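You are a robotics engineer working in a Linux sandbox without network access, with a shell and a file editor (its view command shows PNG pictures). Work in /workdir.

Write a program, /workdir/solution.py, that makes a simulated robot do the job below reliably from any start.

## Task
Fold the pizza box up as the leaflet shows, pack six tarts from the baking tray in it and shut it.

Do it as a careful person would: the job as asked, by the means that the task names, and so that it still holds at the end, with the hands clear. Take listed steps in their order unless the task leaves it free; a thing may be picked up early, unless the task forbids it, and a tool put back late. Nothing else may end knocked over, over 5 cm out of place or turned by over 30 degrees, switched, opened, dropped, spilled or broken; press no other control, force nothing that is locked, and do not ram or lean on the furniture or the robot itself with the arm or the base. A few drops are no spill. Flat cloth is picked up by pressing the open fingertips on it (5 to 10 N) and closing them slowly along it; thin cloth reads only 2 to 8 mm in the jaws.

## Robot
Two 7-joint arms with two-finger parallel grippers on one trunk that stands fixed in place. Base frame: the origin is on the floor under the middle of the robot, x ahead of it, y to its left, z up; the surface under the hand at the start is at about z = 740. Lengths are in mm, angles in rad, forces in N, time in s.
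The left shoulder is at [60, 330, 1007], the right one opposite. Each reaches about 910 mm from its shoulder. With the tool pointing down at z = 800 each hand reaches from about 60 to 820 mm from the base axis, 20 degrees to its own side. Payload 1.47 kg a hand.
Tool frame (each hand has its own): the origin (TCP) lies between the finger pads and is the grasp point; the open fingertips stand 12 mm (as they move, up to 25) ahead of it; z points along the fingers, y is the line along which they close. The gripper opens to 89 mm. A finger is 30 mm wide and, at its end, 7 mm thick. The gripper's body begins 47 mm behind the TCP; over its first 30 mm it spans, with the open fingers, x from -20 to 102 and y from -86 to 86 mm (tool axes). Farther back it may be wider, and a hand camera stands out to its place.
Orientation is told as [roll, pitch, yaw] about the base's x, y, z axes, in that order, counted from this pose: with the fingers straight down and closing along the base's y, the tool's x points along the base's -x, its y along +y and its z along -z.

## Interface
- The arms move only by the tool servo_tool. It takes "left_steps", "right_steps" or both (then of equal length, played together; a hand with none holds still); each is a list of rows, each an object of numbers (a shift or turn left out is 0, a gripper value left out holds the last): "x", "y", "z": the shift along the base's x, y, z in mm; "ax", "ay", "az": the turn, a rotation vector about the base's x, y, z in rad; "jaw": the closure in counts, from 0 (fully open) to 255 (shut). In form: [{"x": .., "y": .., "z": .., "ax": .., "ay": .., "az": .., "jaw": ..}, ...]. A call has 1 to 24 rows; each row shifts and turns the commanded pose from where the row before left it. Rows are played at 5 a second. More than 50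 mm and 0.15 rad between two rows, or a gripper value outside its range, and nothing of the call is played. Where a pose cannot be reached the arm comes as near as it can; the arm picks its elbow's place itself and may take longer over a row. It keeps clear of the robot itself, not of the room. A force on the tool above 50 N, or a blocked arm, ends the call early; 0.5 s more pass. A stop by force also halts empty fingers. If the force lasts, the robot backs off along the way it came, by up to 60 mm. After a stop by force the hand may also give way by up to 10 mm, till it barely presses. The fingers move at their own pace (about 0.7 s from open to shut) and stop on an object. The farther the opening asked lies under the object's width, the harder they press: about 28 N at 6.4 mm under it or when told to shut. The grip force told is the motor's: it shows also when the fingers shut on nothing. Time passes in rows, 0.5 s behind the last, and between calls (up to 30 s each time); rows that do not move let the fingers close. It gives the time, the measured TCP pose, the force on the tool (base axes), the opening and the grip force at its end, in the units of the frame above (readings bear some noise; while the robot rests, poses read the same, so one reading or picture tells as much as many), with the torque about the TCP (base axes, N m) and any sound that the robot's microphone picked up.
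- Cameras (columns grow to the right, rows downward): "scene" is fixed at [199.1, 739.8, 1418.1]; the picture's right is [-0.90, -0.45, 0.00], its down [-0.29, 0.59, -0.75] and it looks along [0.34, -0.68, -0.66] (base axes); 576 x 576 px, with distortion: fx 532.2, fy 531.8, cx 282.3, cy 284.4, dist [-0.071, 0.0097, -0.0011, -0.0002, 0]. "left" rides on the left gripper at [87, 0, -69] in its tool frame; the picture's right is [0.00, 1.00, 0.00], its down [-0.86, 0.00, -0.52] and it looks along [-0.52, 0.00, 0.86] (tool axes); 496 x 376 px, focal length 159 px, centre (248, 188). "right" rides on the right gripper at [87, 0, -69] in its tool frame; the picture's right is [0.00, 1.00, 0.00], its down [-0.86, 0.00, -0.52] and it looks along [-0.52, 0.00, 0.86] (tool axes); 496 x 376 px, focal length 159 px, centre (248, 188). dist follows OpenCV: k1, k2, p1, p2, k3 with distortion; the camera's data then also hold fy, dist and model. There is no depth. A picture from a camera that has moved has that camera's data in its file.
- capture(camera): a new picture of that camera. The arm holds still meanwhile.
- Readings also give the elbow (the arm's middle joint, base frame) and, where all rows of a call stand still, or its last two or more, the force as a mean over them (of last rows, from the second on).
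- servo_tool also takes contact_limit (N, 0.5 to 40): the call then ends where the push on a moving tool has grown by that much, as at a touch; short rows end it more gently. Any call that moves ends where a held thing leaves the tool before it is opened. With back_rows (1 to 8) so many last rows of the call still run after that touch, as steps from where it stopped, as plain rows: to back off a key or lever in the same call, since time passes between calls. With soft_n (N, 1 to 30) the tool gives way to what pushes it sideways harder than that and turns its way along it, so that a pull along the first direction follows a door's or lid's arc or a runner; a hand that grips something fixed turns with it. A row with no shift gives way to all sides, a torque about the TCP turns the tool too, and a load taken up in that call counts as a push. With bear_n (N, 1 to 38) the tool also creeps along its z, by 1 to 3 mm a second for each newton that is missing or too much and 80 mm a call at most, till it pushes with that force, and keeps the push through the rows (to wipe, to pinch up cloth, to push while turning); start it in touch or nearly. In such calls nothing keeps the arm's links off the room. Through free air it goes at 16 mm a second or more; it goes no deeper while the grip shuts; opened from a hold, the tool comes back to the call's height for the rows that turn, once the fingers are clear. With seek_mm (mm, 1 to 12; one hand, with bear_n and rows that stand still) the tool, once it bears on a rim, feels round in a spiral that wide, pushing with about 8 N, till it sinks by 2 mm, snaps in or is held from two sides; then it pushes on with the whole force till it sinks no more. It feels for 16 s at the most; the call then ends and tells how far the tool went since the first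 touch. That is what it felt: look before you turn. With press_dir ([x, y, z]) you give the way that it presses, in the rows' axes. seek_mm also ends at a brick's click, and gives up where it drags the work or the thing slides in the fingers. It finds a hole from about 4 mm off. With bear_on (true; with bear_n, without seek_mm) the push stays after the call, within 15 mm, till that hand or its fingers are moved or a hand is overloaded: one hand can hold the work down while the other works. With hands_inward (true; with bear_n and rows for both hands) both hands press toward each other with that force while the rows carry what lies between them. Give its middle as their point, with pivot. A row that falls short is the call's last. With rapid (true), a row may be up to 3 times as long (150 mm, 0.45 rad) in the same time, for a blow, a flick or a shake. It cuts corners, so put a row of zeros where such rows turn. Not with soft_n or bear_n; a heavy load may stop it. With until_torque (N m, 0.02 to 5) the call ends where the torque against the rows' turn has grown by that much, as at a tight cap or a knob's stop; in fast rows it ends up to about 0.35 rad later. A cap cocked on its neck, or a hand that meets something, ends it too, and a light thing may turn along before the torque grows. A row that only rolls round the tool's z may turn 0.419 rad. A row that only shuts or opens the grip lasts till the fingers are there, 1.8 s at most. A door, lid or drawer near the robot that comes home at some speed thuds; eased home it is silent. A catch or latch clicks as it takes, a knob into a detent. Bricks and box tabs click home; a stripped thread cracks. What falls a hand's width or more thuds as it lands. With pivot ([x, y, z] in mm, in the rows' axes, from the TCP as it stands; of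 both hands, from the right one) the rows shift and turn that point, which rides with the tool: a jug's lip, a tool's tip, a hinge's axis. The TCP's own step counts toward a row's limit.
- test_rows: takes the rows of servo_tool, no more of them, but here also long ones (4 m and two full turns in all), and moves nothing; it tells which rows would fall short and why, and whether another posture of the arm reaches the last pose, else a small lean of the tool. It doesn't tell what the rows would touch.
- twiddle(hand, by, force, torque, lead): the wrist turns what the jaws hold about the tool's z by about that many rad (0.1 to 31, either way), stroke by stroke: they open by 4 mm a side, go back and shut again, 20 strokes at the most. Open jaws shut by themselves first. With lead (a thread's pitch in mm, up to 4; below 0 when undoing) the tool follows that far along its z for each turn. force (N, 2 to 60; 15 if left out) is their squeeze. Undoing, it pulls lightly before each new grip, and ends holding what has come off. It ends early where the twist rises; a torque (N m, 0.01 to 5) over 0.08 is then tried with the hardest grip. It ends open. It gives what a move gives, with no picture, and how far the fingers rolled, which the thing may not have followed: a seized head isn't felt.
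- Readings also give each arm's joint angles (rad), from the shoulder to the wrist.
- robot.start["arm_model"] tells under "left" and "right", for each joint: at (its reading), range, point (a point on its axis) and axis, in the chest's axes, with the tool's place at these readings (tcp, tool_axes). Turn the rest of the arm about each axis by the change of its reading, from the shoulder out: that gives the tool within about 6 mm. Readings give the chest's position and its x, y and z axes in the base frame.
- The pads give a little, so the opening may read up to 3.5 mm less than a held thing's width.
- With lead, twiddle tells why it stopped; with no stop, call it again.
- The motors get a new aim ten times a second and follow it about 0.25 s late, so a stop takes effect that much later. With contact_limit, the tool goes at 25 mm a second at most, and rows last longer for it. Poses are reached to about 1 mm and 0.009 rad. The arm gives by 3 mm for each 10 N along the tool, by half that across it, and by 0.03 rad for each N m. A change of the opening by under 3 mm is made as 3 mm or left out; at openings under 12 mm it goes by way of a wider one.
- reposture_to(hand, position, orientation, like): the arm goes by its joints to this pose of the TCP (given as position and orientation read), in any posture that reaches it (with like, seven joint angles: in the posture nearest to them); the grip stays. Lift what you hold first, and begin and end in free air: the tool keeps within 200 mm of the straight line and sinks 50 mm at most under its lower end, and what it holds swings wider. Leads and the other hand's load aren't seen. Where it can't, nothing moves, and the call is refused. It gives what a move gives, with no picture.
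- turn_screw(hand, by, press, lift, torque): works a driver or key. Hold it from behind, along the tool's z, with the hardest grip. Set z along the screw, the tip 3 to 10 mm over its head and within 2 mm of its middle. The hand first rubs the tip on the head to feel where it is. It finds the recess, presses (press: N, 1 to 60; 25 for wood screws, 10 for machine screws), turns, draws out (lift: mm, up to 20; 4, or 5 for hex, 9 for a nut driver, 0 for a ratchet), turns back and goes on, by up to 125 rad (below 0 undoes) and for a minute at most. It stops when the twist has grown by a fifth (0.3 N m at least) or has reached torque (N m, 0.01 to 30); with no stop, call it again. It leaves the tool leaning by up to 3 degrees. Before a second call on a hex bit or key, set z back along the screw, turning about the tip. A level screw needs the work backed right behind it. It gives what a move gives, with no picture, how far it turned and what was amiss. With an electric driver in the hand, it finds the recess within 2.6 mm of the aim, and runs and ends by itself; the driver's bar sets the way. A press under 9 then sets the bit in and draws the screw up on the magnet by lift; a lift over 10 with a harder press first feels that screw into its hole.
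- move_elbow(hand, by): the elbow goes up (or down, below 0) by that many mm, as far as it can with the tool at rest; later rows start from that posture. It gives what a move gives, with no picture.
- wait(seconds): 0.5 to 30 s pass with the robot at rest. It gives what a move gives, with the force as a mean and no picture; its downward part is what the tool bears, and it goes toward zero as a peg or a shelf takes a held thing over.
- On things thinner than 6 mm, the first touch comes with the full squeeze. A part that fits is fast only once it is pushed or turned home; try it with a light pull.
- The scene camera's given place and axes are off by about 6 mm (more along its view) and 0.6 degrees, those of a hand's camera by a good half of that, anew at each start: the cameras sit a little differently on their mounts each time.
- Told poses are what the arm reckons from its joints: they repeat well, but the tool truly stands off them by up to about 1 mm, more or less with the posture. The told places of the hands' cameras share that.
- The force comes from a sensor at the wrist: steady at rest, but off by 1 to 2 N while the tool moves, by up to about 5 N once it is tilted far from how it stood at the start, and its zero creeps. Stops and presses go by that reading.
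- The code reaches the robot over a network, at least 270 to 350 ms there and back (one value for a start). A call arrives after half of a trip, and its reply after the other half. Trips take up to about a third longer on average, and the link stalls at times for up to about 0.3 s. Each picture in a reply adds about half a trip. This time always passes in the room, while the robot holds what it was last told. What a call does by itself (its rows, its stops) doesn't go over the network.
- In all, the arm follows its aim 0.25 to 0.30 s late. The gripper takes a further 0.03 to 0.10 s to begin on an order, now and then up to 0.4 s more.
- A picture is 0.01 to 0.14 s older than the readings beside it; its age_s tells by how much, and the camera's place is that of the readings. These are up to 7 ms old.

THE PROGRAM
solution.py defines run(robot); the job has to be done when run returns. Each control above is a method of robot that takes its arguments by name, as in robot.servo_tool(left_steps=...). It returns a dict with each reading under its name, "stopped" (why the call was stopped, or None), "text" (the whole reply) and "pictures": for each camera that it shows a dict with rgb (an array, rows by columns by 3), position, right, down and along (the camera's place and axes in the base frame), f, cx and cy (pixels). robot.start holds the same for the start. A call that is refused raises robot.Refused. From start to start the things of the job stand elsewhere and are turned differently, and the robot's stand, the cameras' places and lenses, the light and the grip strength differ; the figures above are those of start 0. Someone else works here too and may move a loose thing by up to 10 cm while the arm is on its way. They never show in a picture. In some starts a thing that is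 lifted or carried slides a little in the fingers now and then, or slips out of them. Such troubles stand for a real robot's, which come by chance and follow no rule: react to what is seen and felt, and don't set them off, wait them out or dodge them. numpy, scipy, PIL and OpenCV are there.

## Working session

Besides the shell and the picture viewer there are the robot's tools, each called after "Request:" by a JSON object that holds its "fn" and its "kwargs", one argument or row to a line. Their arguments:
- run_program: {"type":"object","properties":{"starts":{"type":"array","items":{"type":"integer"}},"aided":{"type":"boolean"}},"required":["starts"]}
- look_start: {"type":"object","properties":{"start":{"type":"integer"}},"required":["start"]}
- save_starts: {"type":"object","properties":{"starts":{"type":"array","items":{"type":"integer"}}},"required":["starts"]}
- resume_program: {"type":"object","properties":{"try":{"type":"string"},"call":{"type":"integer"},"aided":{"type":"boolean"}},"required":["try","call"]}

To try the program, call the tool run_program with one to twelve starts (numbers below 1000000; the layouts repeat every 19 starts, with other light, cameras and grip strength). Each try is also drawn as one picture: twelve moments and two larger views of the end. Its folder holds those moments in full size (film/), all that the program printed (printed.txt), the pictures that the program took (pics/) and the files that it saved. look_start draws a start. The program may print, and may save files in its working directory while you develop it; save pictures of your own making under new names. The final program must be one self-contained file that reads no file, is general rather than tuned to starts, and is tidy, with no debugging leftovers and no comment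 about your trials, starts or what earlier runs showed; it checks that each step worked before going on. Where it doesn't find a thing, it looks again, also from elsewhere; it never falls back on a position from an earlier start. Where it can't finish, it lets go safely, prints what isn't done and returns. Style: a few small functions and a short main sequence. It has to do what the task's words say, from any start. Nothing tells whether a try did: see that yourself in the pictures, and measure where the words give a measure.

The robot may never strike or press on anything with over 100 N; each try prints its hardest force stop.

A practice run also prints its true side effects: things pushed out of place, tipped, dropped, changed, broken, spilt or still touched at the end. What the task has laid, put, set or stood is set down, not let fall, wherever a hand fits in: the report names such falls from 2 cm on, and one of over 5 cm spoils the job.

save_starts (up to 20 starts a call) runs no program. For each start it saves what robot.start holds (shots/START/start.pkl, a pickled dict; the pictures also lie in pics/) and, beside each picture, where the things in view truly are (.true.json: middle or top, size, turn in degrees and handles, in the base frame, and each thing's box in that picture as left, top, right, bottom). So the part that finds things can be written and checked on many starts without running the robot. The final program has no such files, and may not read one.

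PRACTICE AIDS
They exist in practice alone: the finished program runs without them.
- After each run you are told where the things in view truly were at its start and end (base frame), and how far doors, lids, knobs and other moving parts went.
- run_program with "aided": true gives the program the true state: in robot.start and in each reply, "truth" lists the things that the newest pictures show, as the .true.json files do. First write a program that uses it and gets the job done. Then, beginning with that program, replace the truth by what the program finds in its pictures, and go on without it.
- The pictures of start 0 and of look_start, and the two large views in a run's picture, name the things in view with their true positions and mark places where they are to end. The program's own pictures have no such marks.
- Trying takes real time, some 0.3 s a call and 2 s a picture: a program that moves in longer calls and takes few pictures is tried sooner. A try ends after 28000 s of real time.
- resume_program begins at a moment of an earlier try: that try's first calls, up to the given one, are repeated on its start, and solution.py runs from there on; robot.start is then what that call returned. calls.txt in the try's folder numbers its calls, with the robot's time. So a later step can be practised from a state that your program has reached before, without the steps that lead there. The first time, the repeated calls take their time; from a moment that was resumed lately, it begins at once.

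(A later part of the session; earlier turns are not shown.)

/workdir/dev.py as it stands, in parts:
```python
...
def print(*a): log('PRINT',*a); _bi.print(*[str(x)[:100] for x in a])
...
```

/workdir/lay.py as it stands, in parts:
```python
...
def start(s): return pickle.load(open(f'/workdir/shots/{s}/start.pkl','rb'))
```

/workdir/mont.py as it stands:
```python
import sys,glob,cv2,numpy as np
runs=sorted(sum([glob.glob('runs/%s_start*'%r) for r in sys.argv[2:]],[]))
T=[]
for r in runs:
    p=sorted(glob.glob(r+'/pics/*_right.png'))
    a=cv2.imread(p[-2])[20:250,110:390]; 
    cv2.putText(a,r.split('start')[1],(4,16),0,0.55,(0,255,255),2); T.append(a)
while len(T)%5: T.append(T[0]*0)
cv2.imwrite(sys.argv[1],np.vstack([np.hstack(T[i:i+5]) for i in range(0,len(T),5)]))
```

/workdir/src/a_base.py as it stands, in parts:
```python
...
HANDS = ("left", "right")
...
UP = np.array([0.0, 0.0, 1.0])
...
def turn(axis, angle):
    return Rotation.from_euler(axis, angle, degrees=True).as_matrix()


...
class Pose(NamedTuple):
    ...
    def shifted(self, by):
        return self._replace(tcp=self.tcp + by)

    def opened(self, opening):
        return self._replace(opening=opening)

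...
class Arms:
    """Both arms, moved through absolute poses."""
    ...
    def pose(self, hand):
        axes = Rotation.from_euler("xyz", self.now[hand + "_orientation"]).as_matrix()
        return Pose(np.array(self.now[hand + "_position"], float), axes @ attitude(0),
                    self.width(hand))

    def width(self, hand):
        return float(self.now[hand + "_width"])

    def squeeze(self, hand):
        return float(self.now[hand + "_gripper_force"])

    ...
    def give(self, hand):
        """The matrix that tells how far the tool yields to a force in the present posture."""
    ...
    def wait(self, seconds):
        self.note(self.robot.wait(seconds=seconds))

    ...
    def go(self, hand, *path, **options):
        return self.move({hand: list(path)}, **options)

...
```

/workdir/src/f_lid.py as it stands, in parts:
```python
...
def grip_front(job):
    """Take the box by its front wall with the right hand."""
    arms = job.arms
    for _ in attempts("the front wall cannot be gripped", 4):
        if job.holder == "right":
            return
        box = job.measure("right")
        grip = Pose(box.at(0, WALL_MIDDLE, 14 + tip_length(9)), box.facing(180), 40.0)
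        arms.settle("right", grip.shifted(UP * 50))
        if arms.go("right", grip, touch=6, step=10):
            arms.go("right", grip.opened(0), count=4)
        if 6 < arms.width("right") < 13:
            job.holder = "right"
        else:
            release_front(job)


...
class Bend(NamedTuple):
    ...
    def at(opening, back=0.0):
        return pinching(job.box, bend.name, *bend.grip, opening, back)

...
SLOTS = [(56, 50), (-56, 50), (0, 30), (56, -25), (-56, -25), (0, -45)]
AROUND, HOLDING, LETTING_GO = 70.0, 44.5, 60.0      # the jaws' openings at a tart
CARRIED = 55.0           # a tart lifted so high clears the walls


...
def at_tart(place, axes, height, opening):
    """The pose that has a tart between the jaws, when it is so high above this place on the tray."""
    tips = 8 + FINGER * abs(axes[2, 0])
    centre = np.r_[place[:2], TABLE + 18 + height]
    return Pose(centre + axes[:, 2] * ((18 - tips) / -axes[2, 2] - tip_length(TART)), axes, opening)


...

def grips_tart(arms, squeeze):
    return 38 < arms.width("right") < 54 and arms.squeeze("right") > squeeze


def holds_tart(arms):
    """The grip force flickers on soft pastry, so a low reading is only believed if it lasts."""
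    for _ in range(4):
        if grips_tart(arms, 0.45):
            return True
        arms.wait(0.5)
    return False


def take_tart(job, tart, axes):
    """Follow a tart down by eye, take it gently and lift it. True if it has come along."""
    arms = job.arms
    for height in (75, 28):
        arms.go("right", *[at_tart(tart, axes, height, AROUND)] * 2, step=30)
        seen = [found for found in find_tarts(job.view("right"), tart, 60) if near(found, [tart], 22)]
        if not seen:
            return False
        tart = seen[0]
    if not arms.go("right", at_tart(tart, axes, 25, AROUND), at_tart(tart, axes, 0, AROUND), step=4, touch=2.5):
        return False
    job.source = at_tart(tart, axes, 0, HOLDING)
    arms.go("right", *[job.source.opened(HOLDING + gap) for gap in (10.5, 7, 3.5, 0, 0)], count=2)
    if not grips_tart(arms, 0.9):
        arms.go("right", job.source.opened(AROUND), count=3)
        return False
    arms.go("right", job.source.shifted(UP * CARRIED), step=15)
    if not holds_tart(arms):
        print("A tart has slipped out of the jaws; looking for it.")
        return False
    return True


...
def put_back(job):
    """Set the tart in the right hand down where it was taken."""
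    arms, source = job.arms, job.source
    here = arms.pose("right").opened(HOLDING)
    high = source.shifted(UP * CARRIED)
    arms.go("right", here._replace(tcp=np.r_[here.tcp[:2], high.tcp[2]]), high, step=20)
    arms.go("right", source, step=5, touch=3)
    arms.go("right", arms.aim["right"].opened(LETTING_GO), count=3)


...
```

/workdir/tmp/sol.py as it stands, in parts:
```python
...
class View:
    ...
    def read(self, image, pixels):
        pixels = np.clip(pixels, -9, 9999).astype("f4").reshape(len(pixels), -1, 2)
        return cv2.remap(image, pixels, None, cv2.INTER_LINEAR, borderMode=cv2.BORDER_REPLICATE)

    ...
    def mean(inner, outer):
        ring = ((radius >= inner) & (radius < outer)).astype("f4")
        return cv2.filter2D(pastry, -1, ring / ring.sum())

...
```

```bash
cd /workdir && python3 - <<'E'
p='src/f_lid.py'; s=open(p).read()
def rep(a,b):
    global s
    assert s.count(a)==1,a
    s=s.replace(a,b)
rep('''AROUND, HOLDING, LETTING_GO = 70.0, 44.5, 60.0      # the jaws' openings at a tart
CARRIED = 55.0           # a tart lifted so high clears the walls
''','''AROUND, LETTING_GO = 70.0, 60.0      # the jaws' openings at a tart
HOLDING = (47.5, 46.0, 44.5)         # and those that hold it, the gentlest first
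CARRIED = 55.0                       # a tart lifted so high clears the walls
''')
rep('''def grips_tart(arms, squeeze):
    return 38 < arms.width("right") < 54 and arms.squeeze("right") > squeeze


def holds_tart(arms):
    """The grip force flickers on soft pastry, so a low reading is only believed if it lasts."""
    for _ in range(4):
        if grips_tart(arms, 0.45):
            return True
        arms.wait(0.5)
    return False
''','''def tart_squeezes(arms):
    """Several readings of the grip force, which flickers on soft pastry; 0 if the opening fits no tart."""
    for _ in range(4):
        yield arms.squeeze("right") if 38 < arms.width("right") < 54 else 0.0
        arms.wait(0.5)


def holds_tart(arms):
    return any(squeeze > 0.45 for squeeze in tart_squeezes(arms))


def grip_tart(job, around):
    """Shut the jaws no farther than it takes to feel the tart well. True if it is felt."""
    for opening in HOLDING:
        job.source = around.opened(opening)
        job.arms.go("right", job.source, count=6)
        if np.mean(list(tart_squeezes(job.arms))) > 0.95:
            return True
        job.arms.go("right", around, count=3)
    return False
''')
rep('''    if not arms.go("right", at_tart(tart, axes, 25, AROUND), at_tart(tart, axes, 0, AROUND), step=4, touch=2.5):
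        return False
    job.source = at_tart(tart, axes, 0, HOLDING)
    arms.go("right", *[job.source.opened(HOLDING + gap) for gap in (10.5, 7, 3.5, 0, 0)], count=2)
    if not grips_tart(arms, 0.9):
        arms.go("right", job.source.opened(AROUND), count=3)
        return False
''','''    around = at_tart(tart, axes, 0, AROUND)
    if not (arms.go("right", around.shifted(UP * 25), around, step=4, touch=2.5) and grip_tart(job, around)):
        return False
''')
rep('''    arms = job.arms
    for slot in slots:
        goal = job.box.at(*slot)
        arms.go("right", *[at_tart(goal, axes, height, HOLDING) for height in (CARRIED, 28)], step=25)
        arms.go("right", at_tart(goal, axes, -3, HOLDING), step=5, touch=3)
        if arms.pose("right").tcp[2] < at_tart(goal, axes, 11, HOLDING).tcp[2] or not holds_tart(arms):
            arms.go("right", arms.aim["right"].opened(LETTING_GO), count=3)
            return
        arms.go("right", at_tart(goal, axes, CARRIED, HOLDING), step=15)
''','''    arms = job.arms
    for slot in slots:
        goal = at_tart(job.box.at(*slot), axes, 0, job.source.opening)
        arms.go("right", goal.shifted(UP * CARRIED), goal.shifted(UP * 28), step=25)
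        arms.go("right", goal.shifted(UP * -3), step=5, touch=3)
        if arms.pose("right").tcp[2] < goal.tcp[2] + 11 or not holds_tart(arms):
            arms.go("right", arms.aim["right"].opened(LETTING_GO), count=3)
            return
        arms.go("right", goal.shifted(UP * CARRIED), step=15)
''')
rep('''arms.pose("right").opened(HOLDING)''','''arms.pose("right").opened(source.opening)''')
open(p,'w').write(s)
E
grep -n "HOLDING\|grips_tart" src/*.py; cat src/*.py | awk 'length>112' ; ./mk "KEEP=False"
```

```text
src/f_lid.py:173:HOLDING = (47.5, 46.0, 44.5)         # and those that hold it, the gentlest first
src/f_lid.py:225:    for opening in HOLDING:
```

Request:
{"fn": "run_program", "kwargs": {
  "starts": [240016,35,240013,240023]
}}

```text
start 240016: the program ran to its end; ended at 923 s after 420 calls; force stops 0; side effects: none; picture: runs/117_start240016/film.png
truly, at the start (base frame, mm): pizza box middle [637.0, 188.0, 741.0], turned -27.0 degrees; tart middle [541.0, -202.0, 754.0], turned 144.0 degrees; pizza box inside top [638.0, 190.0, 743.0], turned -27.0 degrees; tart middle [624.0, -206.0, 754.0], turned -102.0 degrees; tart middle [708.0, -210.0, 754.0], turned 12.0 degrees; tart middle [545.0, -119.0, 754.0], turned 87.0 degrees; tart middle [628.0, -123.0, 754.0], turned -159.0 degrees; tart middle [712.0, -127.0, 754.0], turned -45.0 degrees; pizza box left front ear middle [474.0, 129.0, 741.0], turned to -0.0 degrees (shut 90.0, open 0.0); pizza box wall top middle [569.0, 54.0, 741.0], turned to 0.0 degrees (shut 90.0, open 0.0); pizza box inner wall middle [557.0, 32.0, 741.0], turned to 0.0 degrees (shut 90.0, open 0.0); pizza box front wall middle [581.0, 77.0, 741.0], turned to -0.0 degrees (shut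 90.0, open 0.0); pizza box left side middle [531.0, 242.0, 741.0], turned to 0.0 degrees (shut 90.0, open 0.0); pizza box right front ear middle [685.0, 21.0, 741.0], turned to -0.0 degrees (shut 90.0, open 0.0); pizza box left back ear middle [588.0, 352.0, 741.0], turned to 0.0 degrees (shut 90.0, open 0.0); baking tray middle [626.0, -164.0, 744.0], turned 87.0 degrees
truly, at the end (base frame, mm): pizza box middle [439.0, 63.0, 741.0], turned 0.0 degrees; tart middle [495.0, 113.0, 753.0], turned 144.0 degrees; pizza box inside top [439.0, 65.0, 743.0], turned 0.0 degrees; pizza box wall top middle [438.0, -35.0, 786.0], turned to 92.9 degrees (shut 90.0, open 0.0); pizza box front wall middle [438.0, -39.0, 764.0], turned to 89.4 degrees (shut 90.0, open 0.0); pizza box inner wall middle [438.0, -32.0, 764.0], turned to 86.2 degrees (shut 90.0, open 0.0); pizza box lid flap middle [438.0, -27.0, 762.0], turned to 85.0 degrees (shut 90.0, open 0.0); pizza box lid middle [439.0, 70.0, 783.0], turned to 94.6 degrees (shut 90.0, open 0.0); pizza box right front ear middle [506.0, -36.0, 764.0], turned to 89.6 degrees (shut 90.0, open 0.0); pizza box left lid wing middle [346.0, 68.0, 766.0], turned to 87.7 degrees (shut 90.0, open 0.0); pizza box left side middle [342.0, 64.0, 764.0], turned to 90.1 degrees (shut 90.0, open 0.0); pizza box right lid wing middle [531.0, 67.0, 766.0], turned to 87.7 degrees (shut 90.0, open 0.0); pizza box right side middle [535.0, 63.0, 764.0], turned to 90.1 degrees (shut 90.0, open 0.0); pizza box left back ear middle [368.0, 162.0, 764.0], turned to 89.4 degrees (shut 90.0, open 0.0); pizza box back wall middle [439.0, 166.0, 764.0], turned to 87.3 degrees (shut 90.0, open 0.0); pizza box right back ear middle [510.0, 161.0, 764.0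], turned to 89.4 degrees (shut 90.0, open 0.0)
truly, parts that move: pizza box left front ear turns from 90 (shut) to 0 (open) degrees: -0 at the start, -54.5 to 150.7 on the way, 89.6 at the end; pizza box wall top turns from 90 (shut) to 0 (open) degrees: 0 at the start, 0 to 98.5 on the way, 92.9 at the end; pizza box inner wall turns from 90 (shut) to 0 (open) degrees: 0 at the start, 0 to 98.9 on the way, 86.2 at the end; pizza box front wall turns from 90 (shut) to 0 (open) degrees: -0 at the start, -0 to 90.7 on the way, 89.4 at the end; pizza box left side turns from 90 (shut) to 0 (open) degrees: 0 at the start, 0 to 153.2 on the way, 90.1 at the end; pizza box right front ear turns from 90 (shut) to 0 (open) degrees: -0 at the start, -73.2 to 152.4 on the way, 89.6 at the end; pizza box left back ear turns from 90 (shut) to 0 (open) degrees: 0 at the start, -54.4 to 152.1 on the way, 89.4 at the end; pizza box left lid wing turns from 90 (shut) to 0 (open) degrees: 0 at the start, -0.2 to 144.6 on the way, 87.7 at the end

start 35: the program ran to its end; ended at 895 s after 405 calls; force stops 0; side effects: none; picture: runs/117_start35/film.png
truly, at the start (base frame, mm): pizza box middle [528.0, 144.0, 741.0], turned -20.0 degrees; tart middle [676.0, -207.0, 754.0], turned 18.0 degrees; pizza box inside top [529.0, 146.0, 743.0], turned -20.0 degrees; tart middle [588.0, -128.0, 754.0], turned -153.0 degrees; tart middle [592.0, -211.0, 754.0], turned -96.0 degrees; tart middle [504.0, -132.0, 754.0], turned 93.0 degrees; tart middle [672.0, -125.0, 754.0], turned -39.0 degrees; tart middle [508.0, -215.0, 754.0], turned 150.0 degrees; pizza box left side middle [416.0, 185.0, 741.0], turned to 0.0 degrees (shut 90.0, open 0.0); pizza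 box left front ear middle [373.0, 65.0, 741.0], turned to -0.0 degrees (shut 90.0, open 0.0); rinse arm middle [605.0, -360.0, 762.0], turned 0.0 degrees; pizza box front wall middle [486.0, 27.0, 741.0], turned to -0.0 degrees (shut 90.0, open 0.0); pizza box wall top middle [477.0, 3.0, 741.0], turned to 0.0 degrees (shut 90.0, open 0.0); pizza box left back ear middle [459.0, 301.0, 741.0], turned to 0.0 degrees (shut 90.0, open 0.0); wash nozzle middle [495.0, -515.0, 764.0], turned -90.0 degrees; wash arm middle [605.0, -435.0, 764.0], turned 0.0 degrees
truly, at the end (base frame, mm): pizza box middle [438.0, 60.0, 741.0], turned 0.0 degrees; tart middle [496.0, 108.0, 753.0], turned 93.0 degrees; pizza box inside top [438.0, 62.0, 743.0], turned 0.0 degrees; tart middle [382.0, 109.0, 753.0], turned 150.0 degrees; pizza box wall top middle [438.0, -38.0, 786.0], turned to 91.7 degrees (shut 90.0, open 0.0); pizza box front wall middle [438.0, -41.0, 764.0], turned to 89.4 degrees (shut 90.0, open 0.0); pizza box inner wall middle [438.0, -34.0, 764.0], turned to 87.4 degrees (shut 90.0, open 0.0); pizza box lid flap middle [438.0, -30.0, 762.0], turned to 85.0 degrees (shut 90.0, open 0.0); pizza box lid middle [438.0, 68.0, 783.0], turned to 94.6 degrees (shut 90.0, open 0.0); pizza box left lid wing middle [345.0, 65.0, 766.0], turned to 87.7 degrees (shut 90.0, open 0.0); pizza box left side middle [342.0, 61.0, 764.0], turned to 90.2 degrees (shut 90.0, open 0.0); pizza box right lid wing middle [531.0, 65.0, 766.0], turned to 87.7 degrees (shut 90.0, open 0.0); pizza box right side middle [534.0, 60.0, 764.0], turned to 90.2 degrees (shut 90.0, open 0.0); pizza box left back ear middle [367.0, 159.0, 764.0], turned to 89.4 degrees (shut 90.0, open 0.0);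 pizza box back wall middle [438.0, 163.0, 764.0], turned to 87.3 degrees (shut 90.0, open 0.0); pizza box right back ear middle [509.0, 159.0, 764.0], turned to 89.4 degrees (shut 90.0, open 0.0)
truly, parts that move: pizza box left side turns from 90 (shut) to 0 (open) degrees: 0 at the start, 0 to 152.2 on the way, 90.2 at the end; pizza box left front ear turns from 90 (shut) to 0 (open) degrees: -0 at the start, -50.9 to 149 on the way, 89.6 at the end; pizza box front wall turns from 90 (shut) to 0 (open) degrees: -0 at the start, -0 to 90.7 on the way, 89.4 at the end; pizza box wall top turns from 90 (shut) to 0 (open) degrees: 0 at the start, 0 to 98.5 on the way, 91.7 at the end; pizza box left back ear turns from 90 (shut) to 0 (open) degrees: 0 at the start, -50.9 to 150.9 on the way, 89.4 at the end; pizza box left lid wing turns from 90 (shut) to 0 (open) degrees: 0 at the start, -1.8 to 144.8 on the way, 87.7 at the end; pizza box lid flap turns from 90 (shut) to 0 (open) degrees: 0 at the start, -1.3 to 114.5 on the way, 85 at the end; pizza box right front ear turns from 90 (shut) to 0 (open) degrees: -0 at the start, -73.1 to 154.4 on the way, 89.6 at the end

start 240013: the program ran to its end; ended at 988 s after 425 calls; force stops 0; side effects: none; picture: runs/117_start240013/film.png
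truly, at the start (base frame, mm): pizza box middle [607.0, 254.0, 741.0], turned 11.0 degrees; tart middle [660.0, -112.0, 754.0], turned -98.0 degrees; pizza box inside top [606.0, 256.0, 743.0], turned 11.0 degrees; tart middle [744.0, -111.0, 754.0], turned 16.0 degrees; tart middle [658.0, -29.0, 754.0], turned -155.0 degrees; tart middle [574.0, -31.0, 754.0], turned 91.0 degrees; tart middle [576.0, -114.0, 754.0], turned 148.0 degrees; tart middle [742.0, -28.0, 754.0], turned -41.0 degrees; pizza box left side middle [490.0, 231.0, 741.0], turned to 0.0 degrees (shut 90.0, open 0.0); rinse arm middle [655.0, -260.0, 762.0], turned 0.0 degrees; pizza box left front ear middle [514.0, 107.0, 741.0], turned to -0.0 degrees (shut 90.0, open 0.0); baking tray middle [659.0, -71.0, 744.0], turned 91.0 degrees; wash nozzle middle [545.0, -415.0, 764.0], turned -90.0 degrees; wash arm middle [655.0, -335.0, 764.0], turned 0.0 degrees; pizza box left back ear middle [466.0, 352.0, 741.0], turned to 0.0 degrees (shut 90.0, open 0.0); pizza box front wall middle [631.0, 132.0, 741.0], turned to -0.0 degrees (shut 90.0, open 0.0)
truly, at the end (base frame, mm): pizza box middle [438.0, 152.0, 741.0], turned 0.0 degrees; pizza box inside top [438.0, 154.0, 743.0], turned 0.0 degrees; tart middle [437.0, 181.0, 753.0], turned -154.0 degrees; pizza box wall top middle [438.0, 54.0, 786.0], turned to 91.5 degrees (shut 90.0, open 0.0); pizza box front wall middle [438.0, 50.0, 764.0], turned to 89.4 degrees (shut 90.0, open 0.0); pizza box inner wall middle [438.0, 58.0, 764.0], turned to 87.6 degrees (shut 90.0, open 0.0); pizza box lid flap middle [438.0, 62.0, 762.0], turned to 85.0 degrees (shut 90.0, open 0.0); pizza box lid middle [438.0, 159.0, 783.0], turned to 94.6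 degrees (shut 90.0, open 0.0); pizza box right front ear middle [506.0, 54.0, 764.0], turned to 89.6 degrees (shut 90.0, open 0.0); pizza box left lid wing middle [345.0, 157.0, 766.0], turned to 87.7 degrees (shut 90.0, open 0.0); pizza box left side middle [341.0, 152.0, 764.0], turned to 90.1 degrees (shut 90.0, open 0.0); pizza box right lid wing middle [531.0, 157.0, 766.0], turned to 87.7 degrees (shut 90.0, open 0.0); pizza box right side middle [534.0, 153.0, 764.0], turned to 90.1 degrees (shut 90.0, open 0.0); pizza box left back ear middle [367.0, 251.0, 764.0], turned to 89.4 degrees (shut 90.0, open 0.0); pizza box back wall middle [438.0, 255.0, 764.0], turned to 87.3 degrees (shut 90.0, open 0.0); pizza box right back ear middle [509.0, 251.0, 764.0], turned to 89.4 degrees (shut 90.0, open 0.0)
truly, parts that move: pizza box left side turns from 90 (shut) to 0 (open) degrees: 0 at the start, 0 to 151.7 on the way, 90.1 at the end; pizza box left front ear turns from 90 (shut) to 0 (open) degrees: -0 at the start, -49.2 to 150.5 on the way, 89.6 at the end; pizza box left back ear turns from 90 (shut) to 0 (open) degrees: 0 at the start, -49.2 to 151.4 on the way, 89.4 at the end; pizza box front wall turns from 90 (shut) to 0 (open) degrees: -0 at the start, -0 to 90.7 on the way, 89.4 at the end; pizza box left lid wing turns from 90 (shut) to 0 (open) degrees: 0 at the start, -2 to 144.3 on the way, 87.7 at the end; pizza box lid turns from 90 (shut) to 0 (open) degrees: 0 at the start, -3.4 to 94.6 on the way, 94.6 at the end; pizza box lid flap turns from 90 (shut) to 0 (open) degrees: 0 at the start, -1.7 to 114 on the way, 85 at the end; pizza box back wall turns from 90 (shut) to 0 (open) degrees: -0 at the start, -2.4 to 90.6 on the way, 87.3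 at the end

start 240023: the program ran to its end; ended at 912 s after 419 calls; force stops 0; side effects: none; picture: runs/117_start240023/film.png
truly, at the start (base frame, mm): pizza box middle [562.0, 205.0, 741.0], turned -23.0 degrees; tart middle [611.0, -82.0, 754.0], turned -154.0 degrees; pizza box inside top [562.0, 206.0, 743.0], turned -23.0 degrees; tart middle [614.0, -165.0, 754.0], turned -97.0 degrees; tart middle [530.0, -168.0, 754.0], turned 149.0 degrees; tart middle [695.0, -79.0, 754.0], turned -40.0 degrees; tart middle [528.0, -85.0, 754.0], turned 92.0 degrees; tart middle [698.0, -162.0, 754.0], turned 17.0 degrees; rinse arm middle [605.0, -310.0, 762.0], turned 0.0 degrees; baking tray middle [613.0, -123.0, 744.0], turned 92.0 degrees; wash arm middle [605.0, -385.0, 764.0], turned 0.0 degrees; wash nozzle middle [495.0, -465.0, 764.0], turned -90.0 degrees; pizza box left front ear middle [403.0, 134.0, 741.0], turned to -0.0 degrees (shut 90.0, open 0.0); pizza box left side middle [452.0, 251.0, 741.0], turned to 0.0 degrees (shut 90.0, open 0.0); pizza box front wall middle [513.0, 90.0, 741.0], turned to -0.0 degrees (shut 90.0, open 0.0); pizza box wall top middle [503.0, 66.0, 741.0], turned to 0.0 degrees (shut 90.0, open 0.0)
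truly, at the end (base frame, mm): pizza box middle [437.0, 107.0, 741.0], turned 0.0 degrees; tart middle [494.0, 156.0, 753.0], turned 92.0 degrees; pizza box inside top [437.0, 109.0, 743.0], turned 0.0 degrees; tart middle [383.0, 156.0, 753.0], turned 149.0 degrees; pizza box wall top middle [437.0, 8.0, 786.0], turned to 92.3 degrees (shut 90.0, open 0.0); pizza box front wall middle [437.0, 5.0, 764.0], turned to 89.4 degrees (shut 90.0, open 0.0); pizza box inner wall middle [437.0, 12.0, 764.0], turned to 86.8 degrees (shut 90.0, open 0.0); pizza box lid flap middle [437.0, 17.0, 762.0], turned to 85.0 degrees (shut 90.0, open 0.0); pizza box lid middle [437.0, 114.0, 783.0], turned to 94.7 degrees (shut 90.0, open 0.0); pizza box right front ear middle [504.0, 8.0, 764.0], turned to 89.6 degrees (shut 90.0, open 0.0); pizza box left lid wing middle [344.0, 112.0, 765.0], turned to 87.7 degrees (shut 90.0, open 0.0); pizza box left side middle [340.0, 107.0, 764.0], turned to 90.1 degrees (shut 90.0, open 0.0); pizza box right lid wing middle [530.0, 111.0, 765.0], turned to 87.7 degrees (shut 90.0, open 0.0); pizza box right side middle [533.0, 107.0, 764.0], turned to 90.3 degrees (shut 90.0, open 0.0); pizza box left back ear middle [366.0, 206.0, 764.0], turned to 89.4 degrees (shut 90.0, open 0.0); pizza box back wall middle [437.0, 210.0, 764.0], turned to 87.3 degrees (shut 90.0, open 0.0)
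truly, parts that move: pizza box left front ear turns from 90 (shut) to 0 (open) degrees: -0 at the start, -50 to 150.8 on the way, 89.6 at the end; pizza box left side turns from 90 (shut) to 0 (open) degrees: 0 at the start, 0 to 152 on the way, 90.1 at the end; pizza box front wall turns from 90 (shut) to 0 (open) degrees: -0 at the start, -0 to 90.8 on the way, 89.4 at the end; pizza box wall top turns from 90 (shut) to 0 (open) degrees: 0 at the start, 0 to 98.5 on the way, 92.3 at the end; pizza box left lid wing turns from 90 (shut) to 0 (open) degrees: 0 at the start, -1.1 to 144.3 on the way, 87.7 at the end; pizza box left back ear turns from 90 (shut) to 0 (open) degrees: 0 at the start, -50 to 148.5 on the way, 89.4 at the end; pizza box inner wall turns from 90 (shut) to 0 (open) degrees: 0 at the start, 0 to 109.7 on the way, 86.8 at the end; pizza box lid turns from 90 (shut) to 0 (open) degrees: 0 at the start, -1.4 to 94.7 on the way, 94.7 at the end
```

```bash
cd /workdir && cat src/*.py > solution.py; for r in runs/117*; do echo $r; sed -n '/STEP 7/,/STEP 8/p' $r/log.txt | grep -E " g[0-9]|PRINT|STOP" | sed -E 's/^[0-9]+ +R [0-9]+,-?[0-9]+,([0-9]+) F[-0-9,]+ w/z\1:/; s/ g/\//; s/STOP.*/*/' | tr -d ' ' | tr '\n' ' '; echo; done
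```

```text
runs/117_start240013
z850:40.3/0.1 z772:48.5/1.7 z827:47.9/1.3 z800:47.9/1.3 z770:48.5/1.5 z770:49.2/3.4* 296L409,512,1030F0,-1,0w7.9R578,-114,770F0,0,1w47.9/1.5 z825:47.9/1.3 z798:47.9/0.9 z768:48.5/1.4* z770:47.5/1.7 z825:47.5/1.9 z825:47.5/0.4* 326L410,513,1030F0,-1,0w7.9R439,182,798F0,0,0w47.5/1.2 z768:47.5/1.4 z770:47.2/1.8 z826:47.2/1.9 z825:47.2/1.2* 349L410,513,1030F0,-1,0w7.9R495,128,797F-1,0,0w47.2/1.2 z768:47.2/1.3* z773:49.2/3.0* 367L410,513,1030F0,-1,0w7.9R738,-28,773F0,-1,0w47.5/1.7 z828:47.2/1.4 z801:47.5/0.8 z772:47.5/2.0 z772:47.9/1.4 z826:47.9/1.7 z799:47.9/0.6 z770:47.9/1.4 
runs/117_start240016
z849:40.6/0.1 z769:48.8/0.9* 272L410,422,1030F1,1,0w8.2R540,-203,770F0,0,-0w48.8/0.9 z825:48.8/0.8 z798:48.8/1.3 z768:48.8/0.9 z770:47.2/2.0 z825:47.2/1.4 z798:47.2/1.1 z768:47.2/1.6 z770:48.4/1.0 z825:48.0/1.1 z798:48.0/1.0 z769:48.4/1.0* 324L410,422,1029F1,1,0w8.2R439,92,767F0,0,2w48.4/1.6 z770:48.0/1.2 z825:48.0/1.5 z797:48.0/1.2 z767:48.0/1.6 z770:48.4/1.4 z825:48.0/0.5 z798:48.0/0.9 z768:48.0/1.2 z770:47.2/1.4 z825:47.2/1.0 z798:47.2/1.3 z768:47.2/2.3* 391L410,422,1029F1,0,-1w8.2R439,17,768F-1,0,2w47.2/1.3 
runs/117_start240023
z850:40.3/0.0 z769:47.9/0.9* 266L410,466,1029F0,0,0w7.9R529,-84,769F0,-0,1w47.9/0.9 z825:47.9/1.4 z798:47.9/1.0 z768:47.9/1.2 z770:48.2/1.0 z771:47.2/1.8 z826:47.2/1.3 z798:47.2/1.7 z769:47.2/1.9 z771:47.9/1.0 z826:47.9/0.8 z799:47.9/1.1 z769:47.9/1.8 z770:48.2/1.4 z825:48.2/0.7 z799:48.2/1.2 z769:48.2/1.2 z771:47.9/1.2 z825:47.9/1.0 z799:47.9/0.6 z769:47.9/1.4 z771:56.5* 383L409,467,1029F0,0,0w7.9R699,-162,770F0,0,1w47.9/1.9 z824:47.9/1.4 z798:47.9/1.3 z768:48.2/1.9 
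runs/117_start35
z850:40.5/0.1 z769:50.0/0.3* 258L410,420,1030F0,0,0w8.2R506,-131,770F0,-1,0w47.6/1.5 z825:47.6/1.7 z798:47.6/1.5 z769:47.9/2.0 z771:47.9/1.4 z826:47.9/1.0 z798:47.9/1.4 z769:47.9/1.0 z771:47.9/1.2 z826:47.9/1.3 z798:47.9/1.2 z769:47.9/2.0 z770:48.3/0.8* 325L409,420,1030F0,0,0w8.2R593,-210,770F0,0,1w48.3/1.6 z825:48.3/0.8 z798:48.3/1.0 z768:48.3/1.2 z771:48.3/2.0 z825:48.3/0.9 z798:48.3/1.2 z769:48.3/1.9 z771:48.3/0.5 z826:47.9/1.3 z799:47.9/1.2 z769:48.3/1.3 
```

```bash
cd /workdir && python3 mont.py m117.png 117; cat runs/110_start240017/printed.txt; grep -n -i "stop" runs/110_start240017/calls.txt | head; sed -n 1,3p runs/110_start240017/calls.txt; sed -n 60,64p runs/110_start240017/calls.txt; cat probe.py; cat src/d_job.py | sed -n 1,200p
```

```text
Letting go: a move was stopped: stopped in row 10 (right hand): the force on the tool passed its limit at 50 N (the readings are from after the stop); the commanded pose is now the measured one
Letting go: a move was stopped: stopped in row 10 (right hand): the force on the tool passed its limit at 50 N (the readings are from after the stop); the commanded pose is now the measured one
The box is folded, packed with six tarts and shut.
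1 0.2 s capture
2 5.2 s reposture_to
3 8.6 s reposture_to
60 129.5 s servo_tool
61 140.3 s wait
62 143.2 s servo_tool
63 144.2 s servo_tool
64 146.1 s servo_tool
def run(robot):
    s=robot.start
    print({k.replace('right_',''):v for k,v in s.items() if k.startswith('right') and 'joint' not in k and 'elbow' not in k or k in('stopped','heard','t')})


# ----------------------------------------------------------------------------------------- looking

LEFT_TABLE, RIGHT_TABLE = (540.0, 220.0), (620.0, -120.0)      # the middles of the areas that are searched


class Job:
    """The robot, its cameras and what is known of the box and the tray."""

    def __init__(self, robot):
        self.robot, self.arms = robot, Arms(robot)
        self.cameras = {hand: new_camera(robot.start["pictures"][hand]) for hand in HANDS}
        self.box = None
        self.tray = []           # where the tarts were first seen
        self.holder = None       # the hand that holds the box
        self.pressing = None     # its pose, while it presses the box straight down
        self.source = None       # the pose at which the last tart was taken

    def view(self, hand, pose=None):
        if pose is not None:
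            self.arms.go(hand, *[reaching(hand, pose)] * 2)
        return View(self.robot.capture(camera=hand)["pictures"][hand], self.cameras[hand])

    def lookouts(self, hand, creases):
        """Poses from which this hand sees the box and these creases, the best first."""
        box = self.box
        u = 5 if ("side", FAR) in creases else -40
        v = 130 if hand == "left" else -110
        height = 270 if box.fold("back") > 15 else 150
        return [Pose(box.at(u + du, v + dv, height + dh), box.facing(180), SLACK)
                for du, dv, dh in ((0, 0, 0), (40, -20, 70), (-30, 30, 120))]

    def measure(self, hand, *creases, states=({},)):
        """Look at the box and bring it up to date.

        These creases may be far from where they were, and the box may be in any of these states.
        """
        for pose in self.lookouts(hand, creases):
            view = self.view(hand, pose)
            for moved in (False, True):
                guesses = [self.box.folded(state) for state in states]
                if moved:
                    guesses = [search(view, guess) for guess in guesses]
                box = likeliest(view, [fit([view], guess)[0] for guess in guesses])
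                for name in creases:
                    trials = [box.folded({name: angle}) for angle in range(-10, 121, 10)]
                    box = likeliest(view, [box] + trials, 12)
                box, share = fit([view], box, box.loose(creases), reaches=(8, 6, 3, 3))
                if share > 0.45:
                    self.box = box
                    return box
        raise Trouble("the box is not to be seen")


def other(hand):
    return HANDS[hand == "left"]


def attempts(what, count=3):
    """Count tries at a step; the caller leaves the loop once the step has worked."""
    yield from range(count)
    raise Trouble(what)


def find_blank(job):
    """Search the table for the flat blank, from where the left hand is and then from elsewhere."""
    camera, guess = job.cameras["left"], Box(*LEFT_TABLE, 0)
    stations = [Pose(np.array([x, y, TABLE + 300]), attitude(90), OPEN)
                for x, y in ((450, 250), (550, 100), (500, 400))]
    for station in [None] + stations:
        view = job.view("left", station)
        box, share = fit([view], search(view, guess, 240, 72), cameras=[camera])
        if share > 0.6:
            job.box = box
            return
        camera.mount = np.zeros(6)
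    raise Trouble("the blank is not to be seen")


def near(point, others, distance):
    return any(np.linalg.norm(point[:2] - other[:2]) < distance for other in others)


def survey(job, wanted):
    """Look over the table until two views agree on so many tarts outside the box."""
    middle = np.mean(job.tray, axis=0)[:2] if job.tray else RIGHT_TABLE
    sightings, tarts = [], []
    for dx, dy, height in ((-60, -30, 230), (-50, 50, 230), (-110, 140, 290), (-20, -90, 260),
                           (-150, -40, 290), (-60, 0, 330), (-160, 220, 300)):
        station = np.array([min(middle[0] + dx, 630), middle[1] + dy, TABLE + height])
        view = job.view("right", Pose(station, attitude(180), SLACK))
        seen = [tart for tart in find_tarts(view, middle, 330) if not job.box.holds(tart)]
        tarts += [tart for tart in seen if near(tart, sightings, 15) and not near(tart, tarts, 35)]
        sightings += seen
        if len(tarts) >= wanted:
            break
        if seen and not job.tray:
            middle = np.median(sightings, axis=0)[:2]
    return tarts


def find_tray(job):
    aside = job.arms.aim["right"].opened(SLACK)
    tarts = survey(job, 6)
    job.arms.go("right", aside)
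    if len(tarts) < 6:
        raise Trouble("six tarts are not to be seen")
    job.tray = sorted(tarts, key=lambda tart: np.linalg.norm(tart - np.median(tarts, axis=0)))[:6]


def tray_edge(job):
    """The y of the tray's edge on the box's side."""
    return max(tart[1] for tart in job.tray) + 45


def calibrate(job):
    """Learn how the cameras sit on the hands, from views of the flat blank."""
    arms = job.arms
    for _ in attempts("the cameras' views of the blank do not agree"):
        box = job.box
        views = []
        for yaw, u in ((180, 0), (135, -20), (90, 0)):
            arms.move({"left": [Pose(box.at(u, 150, 130), box.facing(yaw), SLACK)] * 2,
                       "right": [Pose(box.at(u, -130, 130), box.facing(-yaw), SLACK)] * 2})
            views += [job.view(hand) for hand in HANDS]
        box, _ = fit(views[:1], search(views[0], box))
        job.box, share = fit(views, box, cameras=list(job.cameras.values()), reaches=(16, 12, 8, 6, 3, 3))
        if share > 0.6:
            break
    for view in views[:2]:
        bottom = np.array([job.box.at(u, v) for u in (-50, 0, 50) for v in (-50, -25, 0, 25, 50)])
        view.camera.card += float(np.median(view.read(view.warmth, view.project(bottom))))
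```

View /workdir/m117.png

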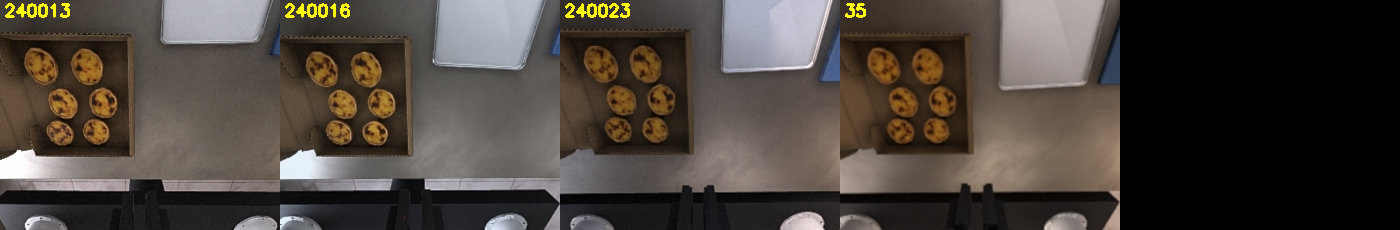

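```bash
cd /workdir && cp solution.py clean_v4.py && ./mk "KEEP=False" "STOP=2"
```

```text
(no output)
```

Request:
{"fn": "run_program", "kwargs": {
  "starts": [240017]
}}

```text
start 240017: the program ran to its end; ended at 219 s after 90 calls; force stops 0; side effects: pizza box is still touched; picture: runs/118_start240017/film.png
truly, at the start (base frame, mm): pizza box middle [586.0, 153.0, 741.0], turned 3.0 degrees; tart middle [707.0, -206.0, 754.0], turned 12.0 degrees; pizza box inside top [586.0, 155.0, 743.0], turned 3.0 degrees; tart middle [628.0, -118.0, 754.0], turned -159.0 degrees; tart middle [711.0, -123.0, 754.0], turned -45.0 degrees; tart middle [623.0, -201.0, 754.0], turned -102.0 degrees; tart middle [539.0, -196.0, 754.0], turned 144.0 degrees; tart middle [544.0, -113.0, 754.0], turned 87.0 degrees; pizza box left side middle [467.0, 147.0, 741.0], turned to 0.0 degrees (shut 90.0, open 0.0); pizza box left front ear middle [473.0, 21.0, 741.0], turned to -0.0 degrees (shut 90.0, open 0.0); pizza box front wall middle [592.0, 29.0, 741.0], turned to -0.0 degrees (shut 90.0, open 0.0); pizza box wall top middle [593.0, 3.0, 741.0], turned to 0.0 degrees (shut 90.0, open 0.0); pizza box inner wall middle [594.0, -22.0, 741.0], turned to 0.0 degrees (shut 90.0, open 0.0); pizza box left back ear middle [461.0, 271.0, 741.0], turned to 0.0 degrees (shut 90.0, open 0.0); pizza box back wall middle [580.0, 277.0, 741.0], turned to -0.0 degrees (shut 90.0, open 0.0); baking tray middle [625.0, -159.0, 744.0], turned 87.0 degrees
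truly, at the end (base frame, mm): pizza box middle [486.0, 172.0, 741.0], turned -14.0 degrees; pizza box inside top [487.0, 174.0, 743.0], turned -14.0 degrees; tart middle [628.0, -118.0, 754.0], turned -159.0 degrees; tart middle [623.0, -201.0, 754.0], turned -102.0 degrees; pizza box front wall middle [455.0, 52.0, 742.0], turned to 0.0 degrees (shut 90.0, open 0.0); pizza box right side middle [578.0, 149.0, 764.0], turned to 95.0 degrees (shut 90.0, open 0.0); pizza box wall top middle [449.0, 27.0, 742.0], turned to 0.0 degrees (shut 90.0, open 0.0); pizza box right front ear middle [566.0, 28.0, 766.0], turned to -41.2 degrees (shut 90.0, open 0.0); pizza box left side middle [393.0, 196.0, 764.0], turned to 90.9 degrees (shut 90.0, open 0.0); pizza box inner wall middle [443.0, 2.0, 742.0], turned to 0.0 degrees (shut 90.0, open 0.0); pizza box left front ear middle [350.0, 80.0, 764.0], turned to -27.4 degrees (shut 90.0, open 0.0); pizza box back wall middle [517.0, 293.0, 742.0], turned to 0.1 degrees (shut 90.0, open 0.0); pizza box right back ear middle [623.0, 258.0, 765.0], turned to -41.3 degrees (shut 90.0, open 0.0); pizza box left back ear middle [412.0, 316.0, 764.0], turned to -27.4 degrees (shut 90.0, open 0.0); pizza box lid middle [547.0, 408.0, 742.0], turned to -0.1 degrees (shut 90.0, open 0.0); pizza box right lid wing middle [654.0, 384.0, 742.0], turned to 0.0 degrees (shut 90.0, open 0.0)
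truly, parts that move: pizza box left side turns from 90 (shut) to 0 (open) degrees: 0 at the start, 0 to 152.4 on the way, 90.9 at the end; pizza box left front ear turns from 90 (shut) to 0 (open) degrees: -0 at the start, -51.8 to -0 on the way, -27.4 at the end; pizza box front wall turns from 90 (shut) to 0 (open) degrees: -0 at the start, -0 to 0.1 on the way, 0 at the end; pizza box wall top turns from 90 (shut) to 0 (open) degrees: 0 at the start, 0 to 0 on the way, 0 at the end; pizza box inner wall turns from 90 (shut) to 0 (open) degrees: 0 at the start, 0 to 0 on the way, 0 at the end; pizza box left back ear turns from 90 (shut) to 0 (open) degrees: 0 at the start, -51.7 to 0.2 on the way, -27.4 at the end; pizza box back wall turns from 90 (shut) to 0 (open) degrees: -0 at the start, -0 to 0.1 on the way, 0.1 at the end; pizza box left lid wing turns from 90 (shut) to 0 (open) degrees: 0 at the start, 0 to 0 on the way, 0 at the end
```

```bash
cd /workdir && cat src/*.py > solution.py; sed -n '/STEP 1/,$p' runs/118*/log.txt | cut -c1-150 | grep -v "cap " | head -70
```

```text
=== STEP 1 fold the sides up call 45
46  L 521,382,896 F0,0,0 w9.1    
47  R 419,76,889 F0,0,0 w8.0    
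   MEAS right 486.7,171.8,y-14.8    q0.95
49  R 486,116,851 F0,0,0 w8.0    
50  R 487,116,775 F0,0,0 w8.0    
51  R 486,116,769 F3,0,25 w8.0    
52  R 486,116,768 F-0,1,31 w8.4    
53  L 480,308,891 F0,0,0 w9.1    
   MEAS left 487.5,171.9,y-14.7    q0.80
55  L 480,308,891 F0,0,0 w9.1    
   MEAS left 487.7,172.3,y-14.7   ('side', -1)=1 q0.81
57  L 329,214,771 F0,0,0 w9.1    
58  L 330,213,765 F1,-1,4 w9.1    
59  L 335,212,765 F-10,3,7 w9.1 R 485,116,768 F7,-1,30 w9.7    
60  L 350,208,800 F-15,5,10 w9.1 R 484,116,768 F10,-2,29 w10.1    
61  L 326,214,767 F0,0,0 w9.1 R 485,116,768 F0,3,29 w8.7    
62  L 339,263,767 F0,0,0 w9.1 R 484,116,768 F6,-1,31 w9.1    
63  L 405,245,794 F-6,2,0 w9.1    
64  L 415,242,785 F-11,4,14 w9.1    
65  L 416,242,784 F-10,3,12 w9.1    
66  L 416,242,784 F-10,2,12 w9.1    
67  L 417,242,783 F-10,2,12 w9.1    
68 wait    
69  L 371,254,856 F0,0,0 w9.1    
70  R 484,116,768 F0,3,29 w8.7    
71  L 481,308,889 F0,0,0 w9.1    
   MEAS left 487.6,172.0,y-14.9   ('side', -1)=87 q0.83
73  L 525,296,889 F0,0,0 w9.1    
   MEAS left 487.2,172.3,y-14.9   ('side', 1)=-2 q0.82
75  L 643,130,769 F0,0,0 w9.1    
76  L 644,130,765 F2,0,2 w9.1    
77  L 637,132,765 F6,-1,11 w9.1 R 486,115,769 F-7,4,30 w8.7    
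78  L 623,136,798 F16,-4,8 w9.1 R 487,115,769 F-10,6,29 w9.7    
79  L 646,129,768 F0,0,0 w9.1 R 486,115,769 F-1,0,32 w8.0    
80  L 658,178,768 F0,0,0 w9.1 R 487,115,768 F-7,4,30 w8.7    
81  L 591,196,794 F4,-1,4 w9.1    
82  L 582,198,787 F6,-2,12 w9.1    
83  L 581,199,785 F7,-2,16 w9.1    
84  L 580,199,784 F6,-2,16 w9.1    
85  L 578,199,782 F6,-2,14 w9.1    
86 wait    
87  L 628,186,851 F0,0,0 w9.1    
88  R 486,115,769 F1,1,31 w8.0    
89  L 526,296,889 F0,0,0 w9.1    
   MEAS left 488.0,171.9,y-14.5   ('side', 1)=89 q0.82
=== DONE 90 {}
```

```bash
cd /workdir && sed -n 44,125p runs/110_start240017/calls.txt | awk '{printf "%s:%s:%s ",$1,$2,substr($4,1,4)}'; echo; ls runs/110_start240017/pics | head -50 | tr '\n' ' '
```

```text
44:94.4:serv 45:95.7:serv 46:97.5:serv 47:97.8:capt 48:99.4:serv 49:99.7:capt 50:103.8:serv 51:107.1:serv 52:109.9:serv 53:114.0:serv 54:116.1:serv 55:117.5:serv 56:123.1:serv 57:125.8:serv 58:127.0:serv 59:128.3:serv 60:129.5:serv 61:140.3:wait 62:143.2:serv 63:144.2:serv 64:146.1:serv 65:146.4:capt 66:148.5:serv 67:148.8:capt 68:153.2:serv 69:156.5:serv 70:159.3:serv 71:162.2:serv 72:163.9:serv 73:166.5:serv 74:168.2:serv 75:171.2:serv 76:174.0:repo 77:177.1:repo 78:179.9:serv 79:183.0:serv 80:183.3:capt 81:187.7:serv 82:189.6:serv 83:194.8:serv 84:196.1:serv 85:198.5:serv 86:198.8:capt 87:200.5:serv 88:200.8:capt 89:203.0:serv 90:203.3:capt 91:207.7:serv 92:211.0:serv 93:213.8:serv 94:216.6:serv 95:218.2:serv 96:221.0:serv 97:222.7:serv 98:225.7:serv 99:228.5:repo 100:230.9:repo 101:232.9:serv 102:236.7:serv 103:237.0:capt 104:241.3:serv 105:243.1:serv 106:248.4:serv 107:249.6:serv 108:251.3:serv 109:251.6:capt 110:253.2:serv 111:253.6:capt 112:255.7:serv 113:256.0:capt 114:260.4:serv 115:263.6:serv 116:266.5:serv 117:270.5:serv 118:272.6:serv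 119:273.8:serv 120:279.5:serv 121:282.1:serv 122:283.4:serv 123:284.6:serv 124:285.9:serv 125:296.8:wait 
000_left.json 000_left.png 000_right.json 000_right.png 000_scene.json 000_scene.png 001_left.json 001_left.png 007_right.json 007_right.png 009_right.json 009_right.png 013_left.json 013_left.png 021_left.json 021_left.png 030_left.json 030_left.png 038_left.json 038_left.png 041_left.json 041_left.png 042_right.json 042_right.png 044_left.json 044_left.png 045_right.json 045_right.png 048_left.json 048_left.png 049_right.json 049_right.png 053_right.json 053_right.png 061_left.json 061_left.png 063_left.json 063_left.png 084_left.json 084_left.png 087_left.json 087_left.png 103_right.json 103_right.png 111_left.json 111_left.png 113_left.json 113_left.png 115_left.json 115_left.png 
```

```bash
cd /workdir && cat > bx.py <<'E'
import builtins
_L=open('log.txt','w')
def show(tag,r):
    builtins.print(tag,*['%s %.1f,%.1f,%.1f F%s T%s w%.1f g%.1f'%(h[0],*r[h+'_position'],np.round(r[h+'_wrist_force'],0),np.round(r[h+'_wrist_torque'],2),r[h+'_width'],r[h+'_gripper_force']) for h in HANDS],(r.get('stopped') or '')[:70],file=_L,flush=True)
def R(v,n): return [dict(x=v[0]/n,y=v[1]/n,z=v[2]/n)]*n
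def run(robot):
    arms=Arms(robot); show('start',robot.start)
    builtins.print(robot.start['right_joint angles'],robot.start['right_orientation'],np.round(arms.give('right'),2).tolist(),file=_L)
    yaw=np.degrees(robot.start['left_orientation'][2])-180
    inward=-turn('z',yaw)@[1,0,0]
    dl=inward*6+arms.give('left')@(inward*11.5-UP*4); dr=arms.give('right')@(-inward*7)
    for k in range(N):
        for sgn in (1,-1):
            for j in range(PARTS):
                r=robot.servo_tool(left_steps=R(sgn*dl/PARTS,10//PARTS),right_steps=R(sgn*dr/PARTS,10//PARTS)); show('%d%+d'%(k,sgn),r)
                if r['stopped']: return
E
cat src/a_base.py bx.py > solution.py; echo "N=6;PARTS=1" >> solution.py
```

```text
(no output)
```

Request:
{"fn": "resume_program", "kwargs": {
  "try": "110_start240017",
  "call": 69
}}

```text
start 240017: the program ran to its end; ended at 191 s after 12 calls; force stops 0; side effects: pizza box is still touched; picture: runs/119_start240017/film.png
truly, at the start (base frame, mm): pizza box middle [586.0, 153.0, 741.0], turned 3.0 degrees; tart middle [707.0, -206.0, 754.0], turned 12.0 degrees; pizza box inside top [586.0, 155.0, 743.0], turned 3.0 degrees; tart middle [628.0, -118.0, 754.0], turned -159.0 degrees; tart middle [711.0, -123.0, 754.0], turned -45.0 degrees; tart middle [623.0, -201.0, 754.0], turned -102.0 degrees; tart middle [539.0, -196.0, 754.0], turned 144.0 degrees; tart middle [544.0, -113.0, 754.0], turned 87.0 degrees; pizza box left side middle [467.0, 147.0, 741.0], turned to 0.0 degrees (shut 90.0, open 0.0); pizza box left front ear middle [473.0, 21.0, 741.0], turned to -0.0 degrees (shut 90.0, open 0.0); pizza box front wall middle [592.0, 29.0, 741.0], turned to -0.0 degrees (shut 90.0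, open 0.0); pizza box wall top middle [593.0, 3.0, 741.0], turned to 0.0 degrees (shut 90.0, open 0.0); pizza box inner wall middle [594.0, -22.0, 741.0], turned to 0.0 degrees (shut 90.0, open 0.0); pizza box left back ear middle [461.0, 271.0, 741.0], turned to 0.0 degrees (shut 90.0, open 0.0); pizza box back wall middle [580.0, 277.0, 741.0], turned to -0.0 degrees (shut 90.0, open 0.0); baking tray middle [625.0, -159.0, 744.0], turned 87.0 degrees
truly, at the end (base frame, mm): pizza box middle [504.0, 166.0, 741.0], turned -11.0 degrees; tart middle [707.0, -206.0, 754.0], turned 12.0 degrees; pizza box inside top [504.0, 167.0, 743.0], turned -11.0 degrees; tart middle [628.0, -118.0, 754.0], turned -159.0 degrees; tart middle [711.0, -123.0, 754.0], turned -45.0 degrees; tart middle [623.0, -201.0, 754.0], turned -102.0 degrees; tart middle [539.0, -196.0, 754.0], turned 144.0 degrees; tart middle [544.0, -113.0, 754.0], turned 87.0 degrees; pizza box right side middle [621.0, 142.0, 741.0], turned to 0.0 degrees (shut 90.0, open 0.0); pizza box front wall middle [480.0, 44.0, 742.0], turned to 0.1 degrees (shut 90.0, open 0.0); pizza box wall top middle [475.0, 18.0, 742.0], turned to 0.0 degrees (shut 90.0, open 0.0); pizza box left side middle [410.0, 184.0, 764.0], turned to 91.2 degrees (shut 90.0, open 0.0); pizza box inner wall middle [470.0, -7.0, 742.0], turned to -0.0 degrees (shut 90.0, open 0.0); pizza box right front ear middle [596.0, 18.0, 742.0], turned to 0.1 degrees (shut 90.0, open 0.0); pizza box right back ear middle [645.0, 264.0, 742.0], turned to 0.2 degrees (shut 90.0, open 0.0); pizza box left front ear middle [372.0, 66.0, 764.0], turned to -28.4 degrees (shut 90.0, open 0.0)
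truly, parts that move: pizza box left side turns from 90 (shut) to 0 (open) degrees: 0 at the start, 0 to 153 on the way, 91.2 at the end; pizza box left front ear turns from 90 (shut) to 0 (open) degrees: -0 at the start, -53.5 to -0 on the way, -28.4 at the end; pizza box front wall turns from 90 (shut) to 0 (open) degrees: -0 at the start, -0 to 0.1 on the way, 0.1 at the end; pizza box wall top turns from 90 (shut) to 0 (open) degrees: 0 at the start, 0 to 0 on the way, 0 at the end; pizza box inner wall turns from 90 (shut) to 0 (open) degrees: 0 at the start, 0 to 0 on the way, -0 at the end; pizza box left back ear turns from 90 (shut) to 0 (open) degrees: 0 at the start, -53.5 to 0.2 on the way, -28.4 at the end; pizza box back wall turns from 90 (shut) to 0 (open) degrees: -0 at the start, -0 to 0.1 on the way, 0.1 at the end; pizza box left lid wing turns from 90 (shut) to 0 (open) degrees: 0 at the start, 0 to 0 on the way, 0 at the end
```

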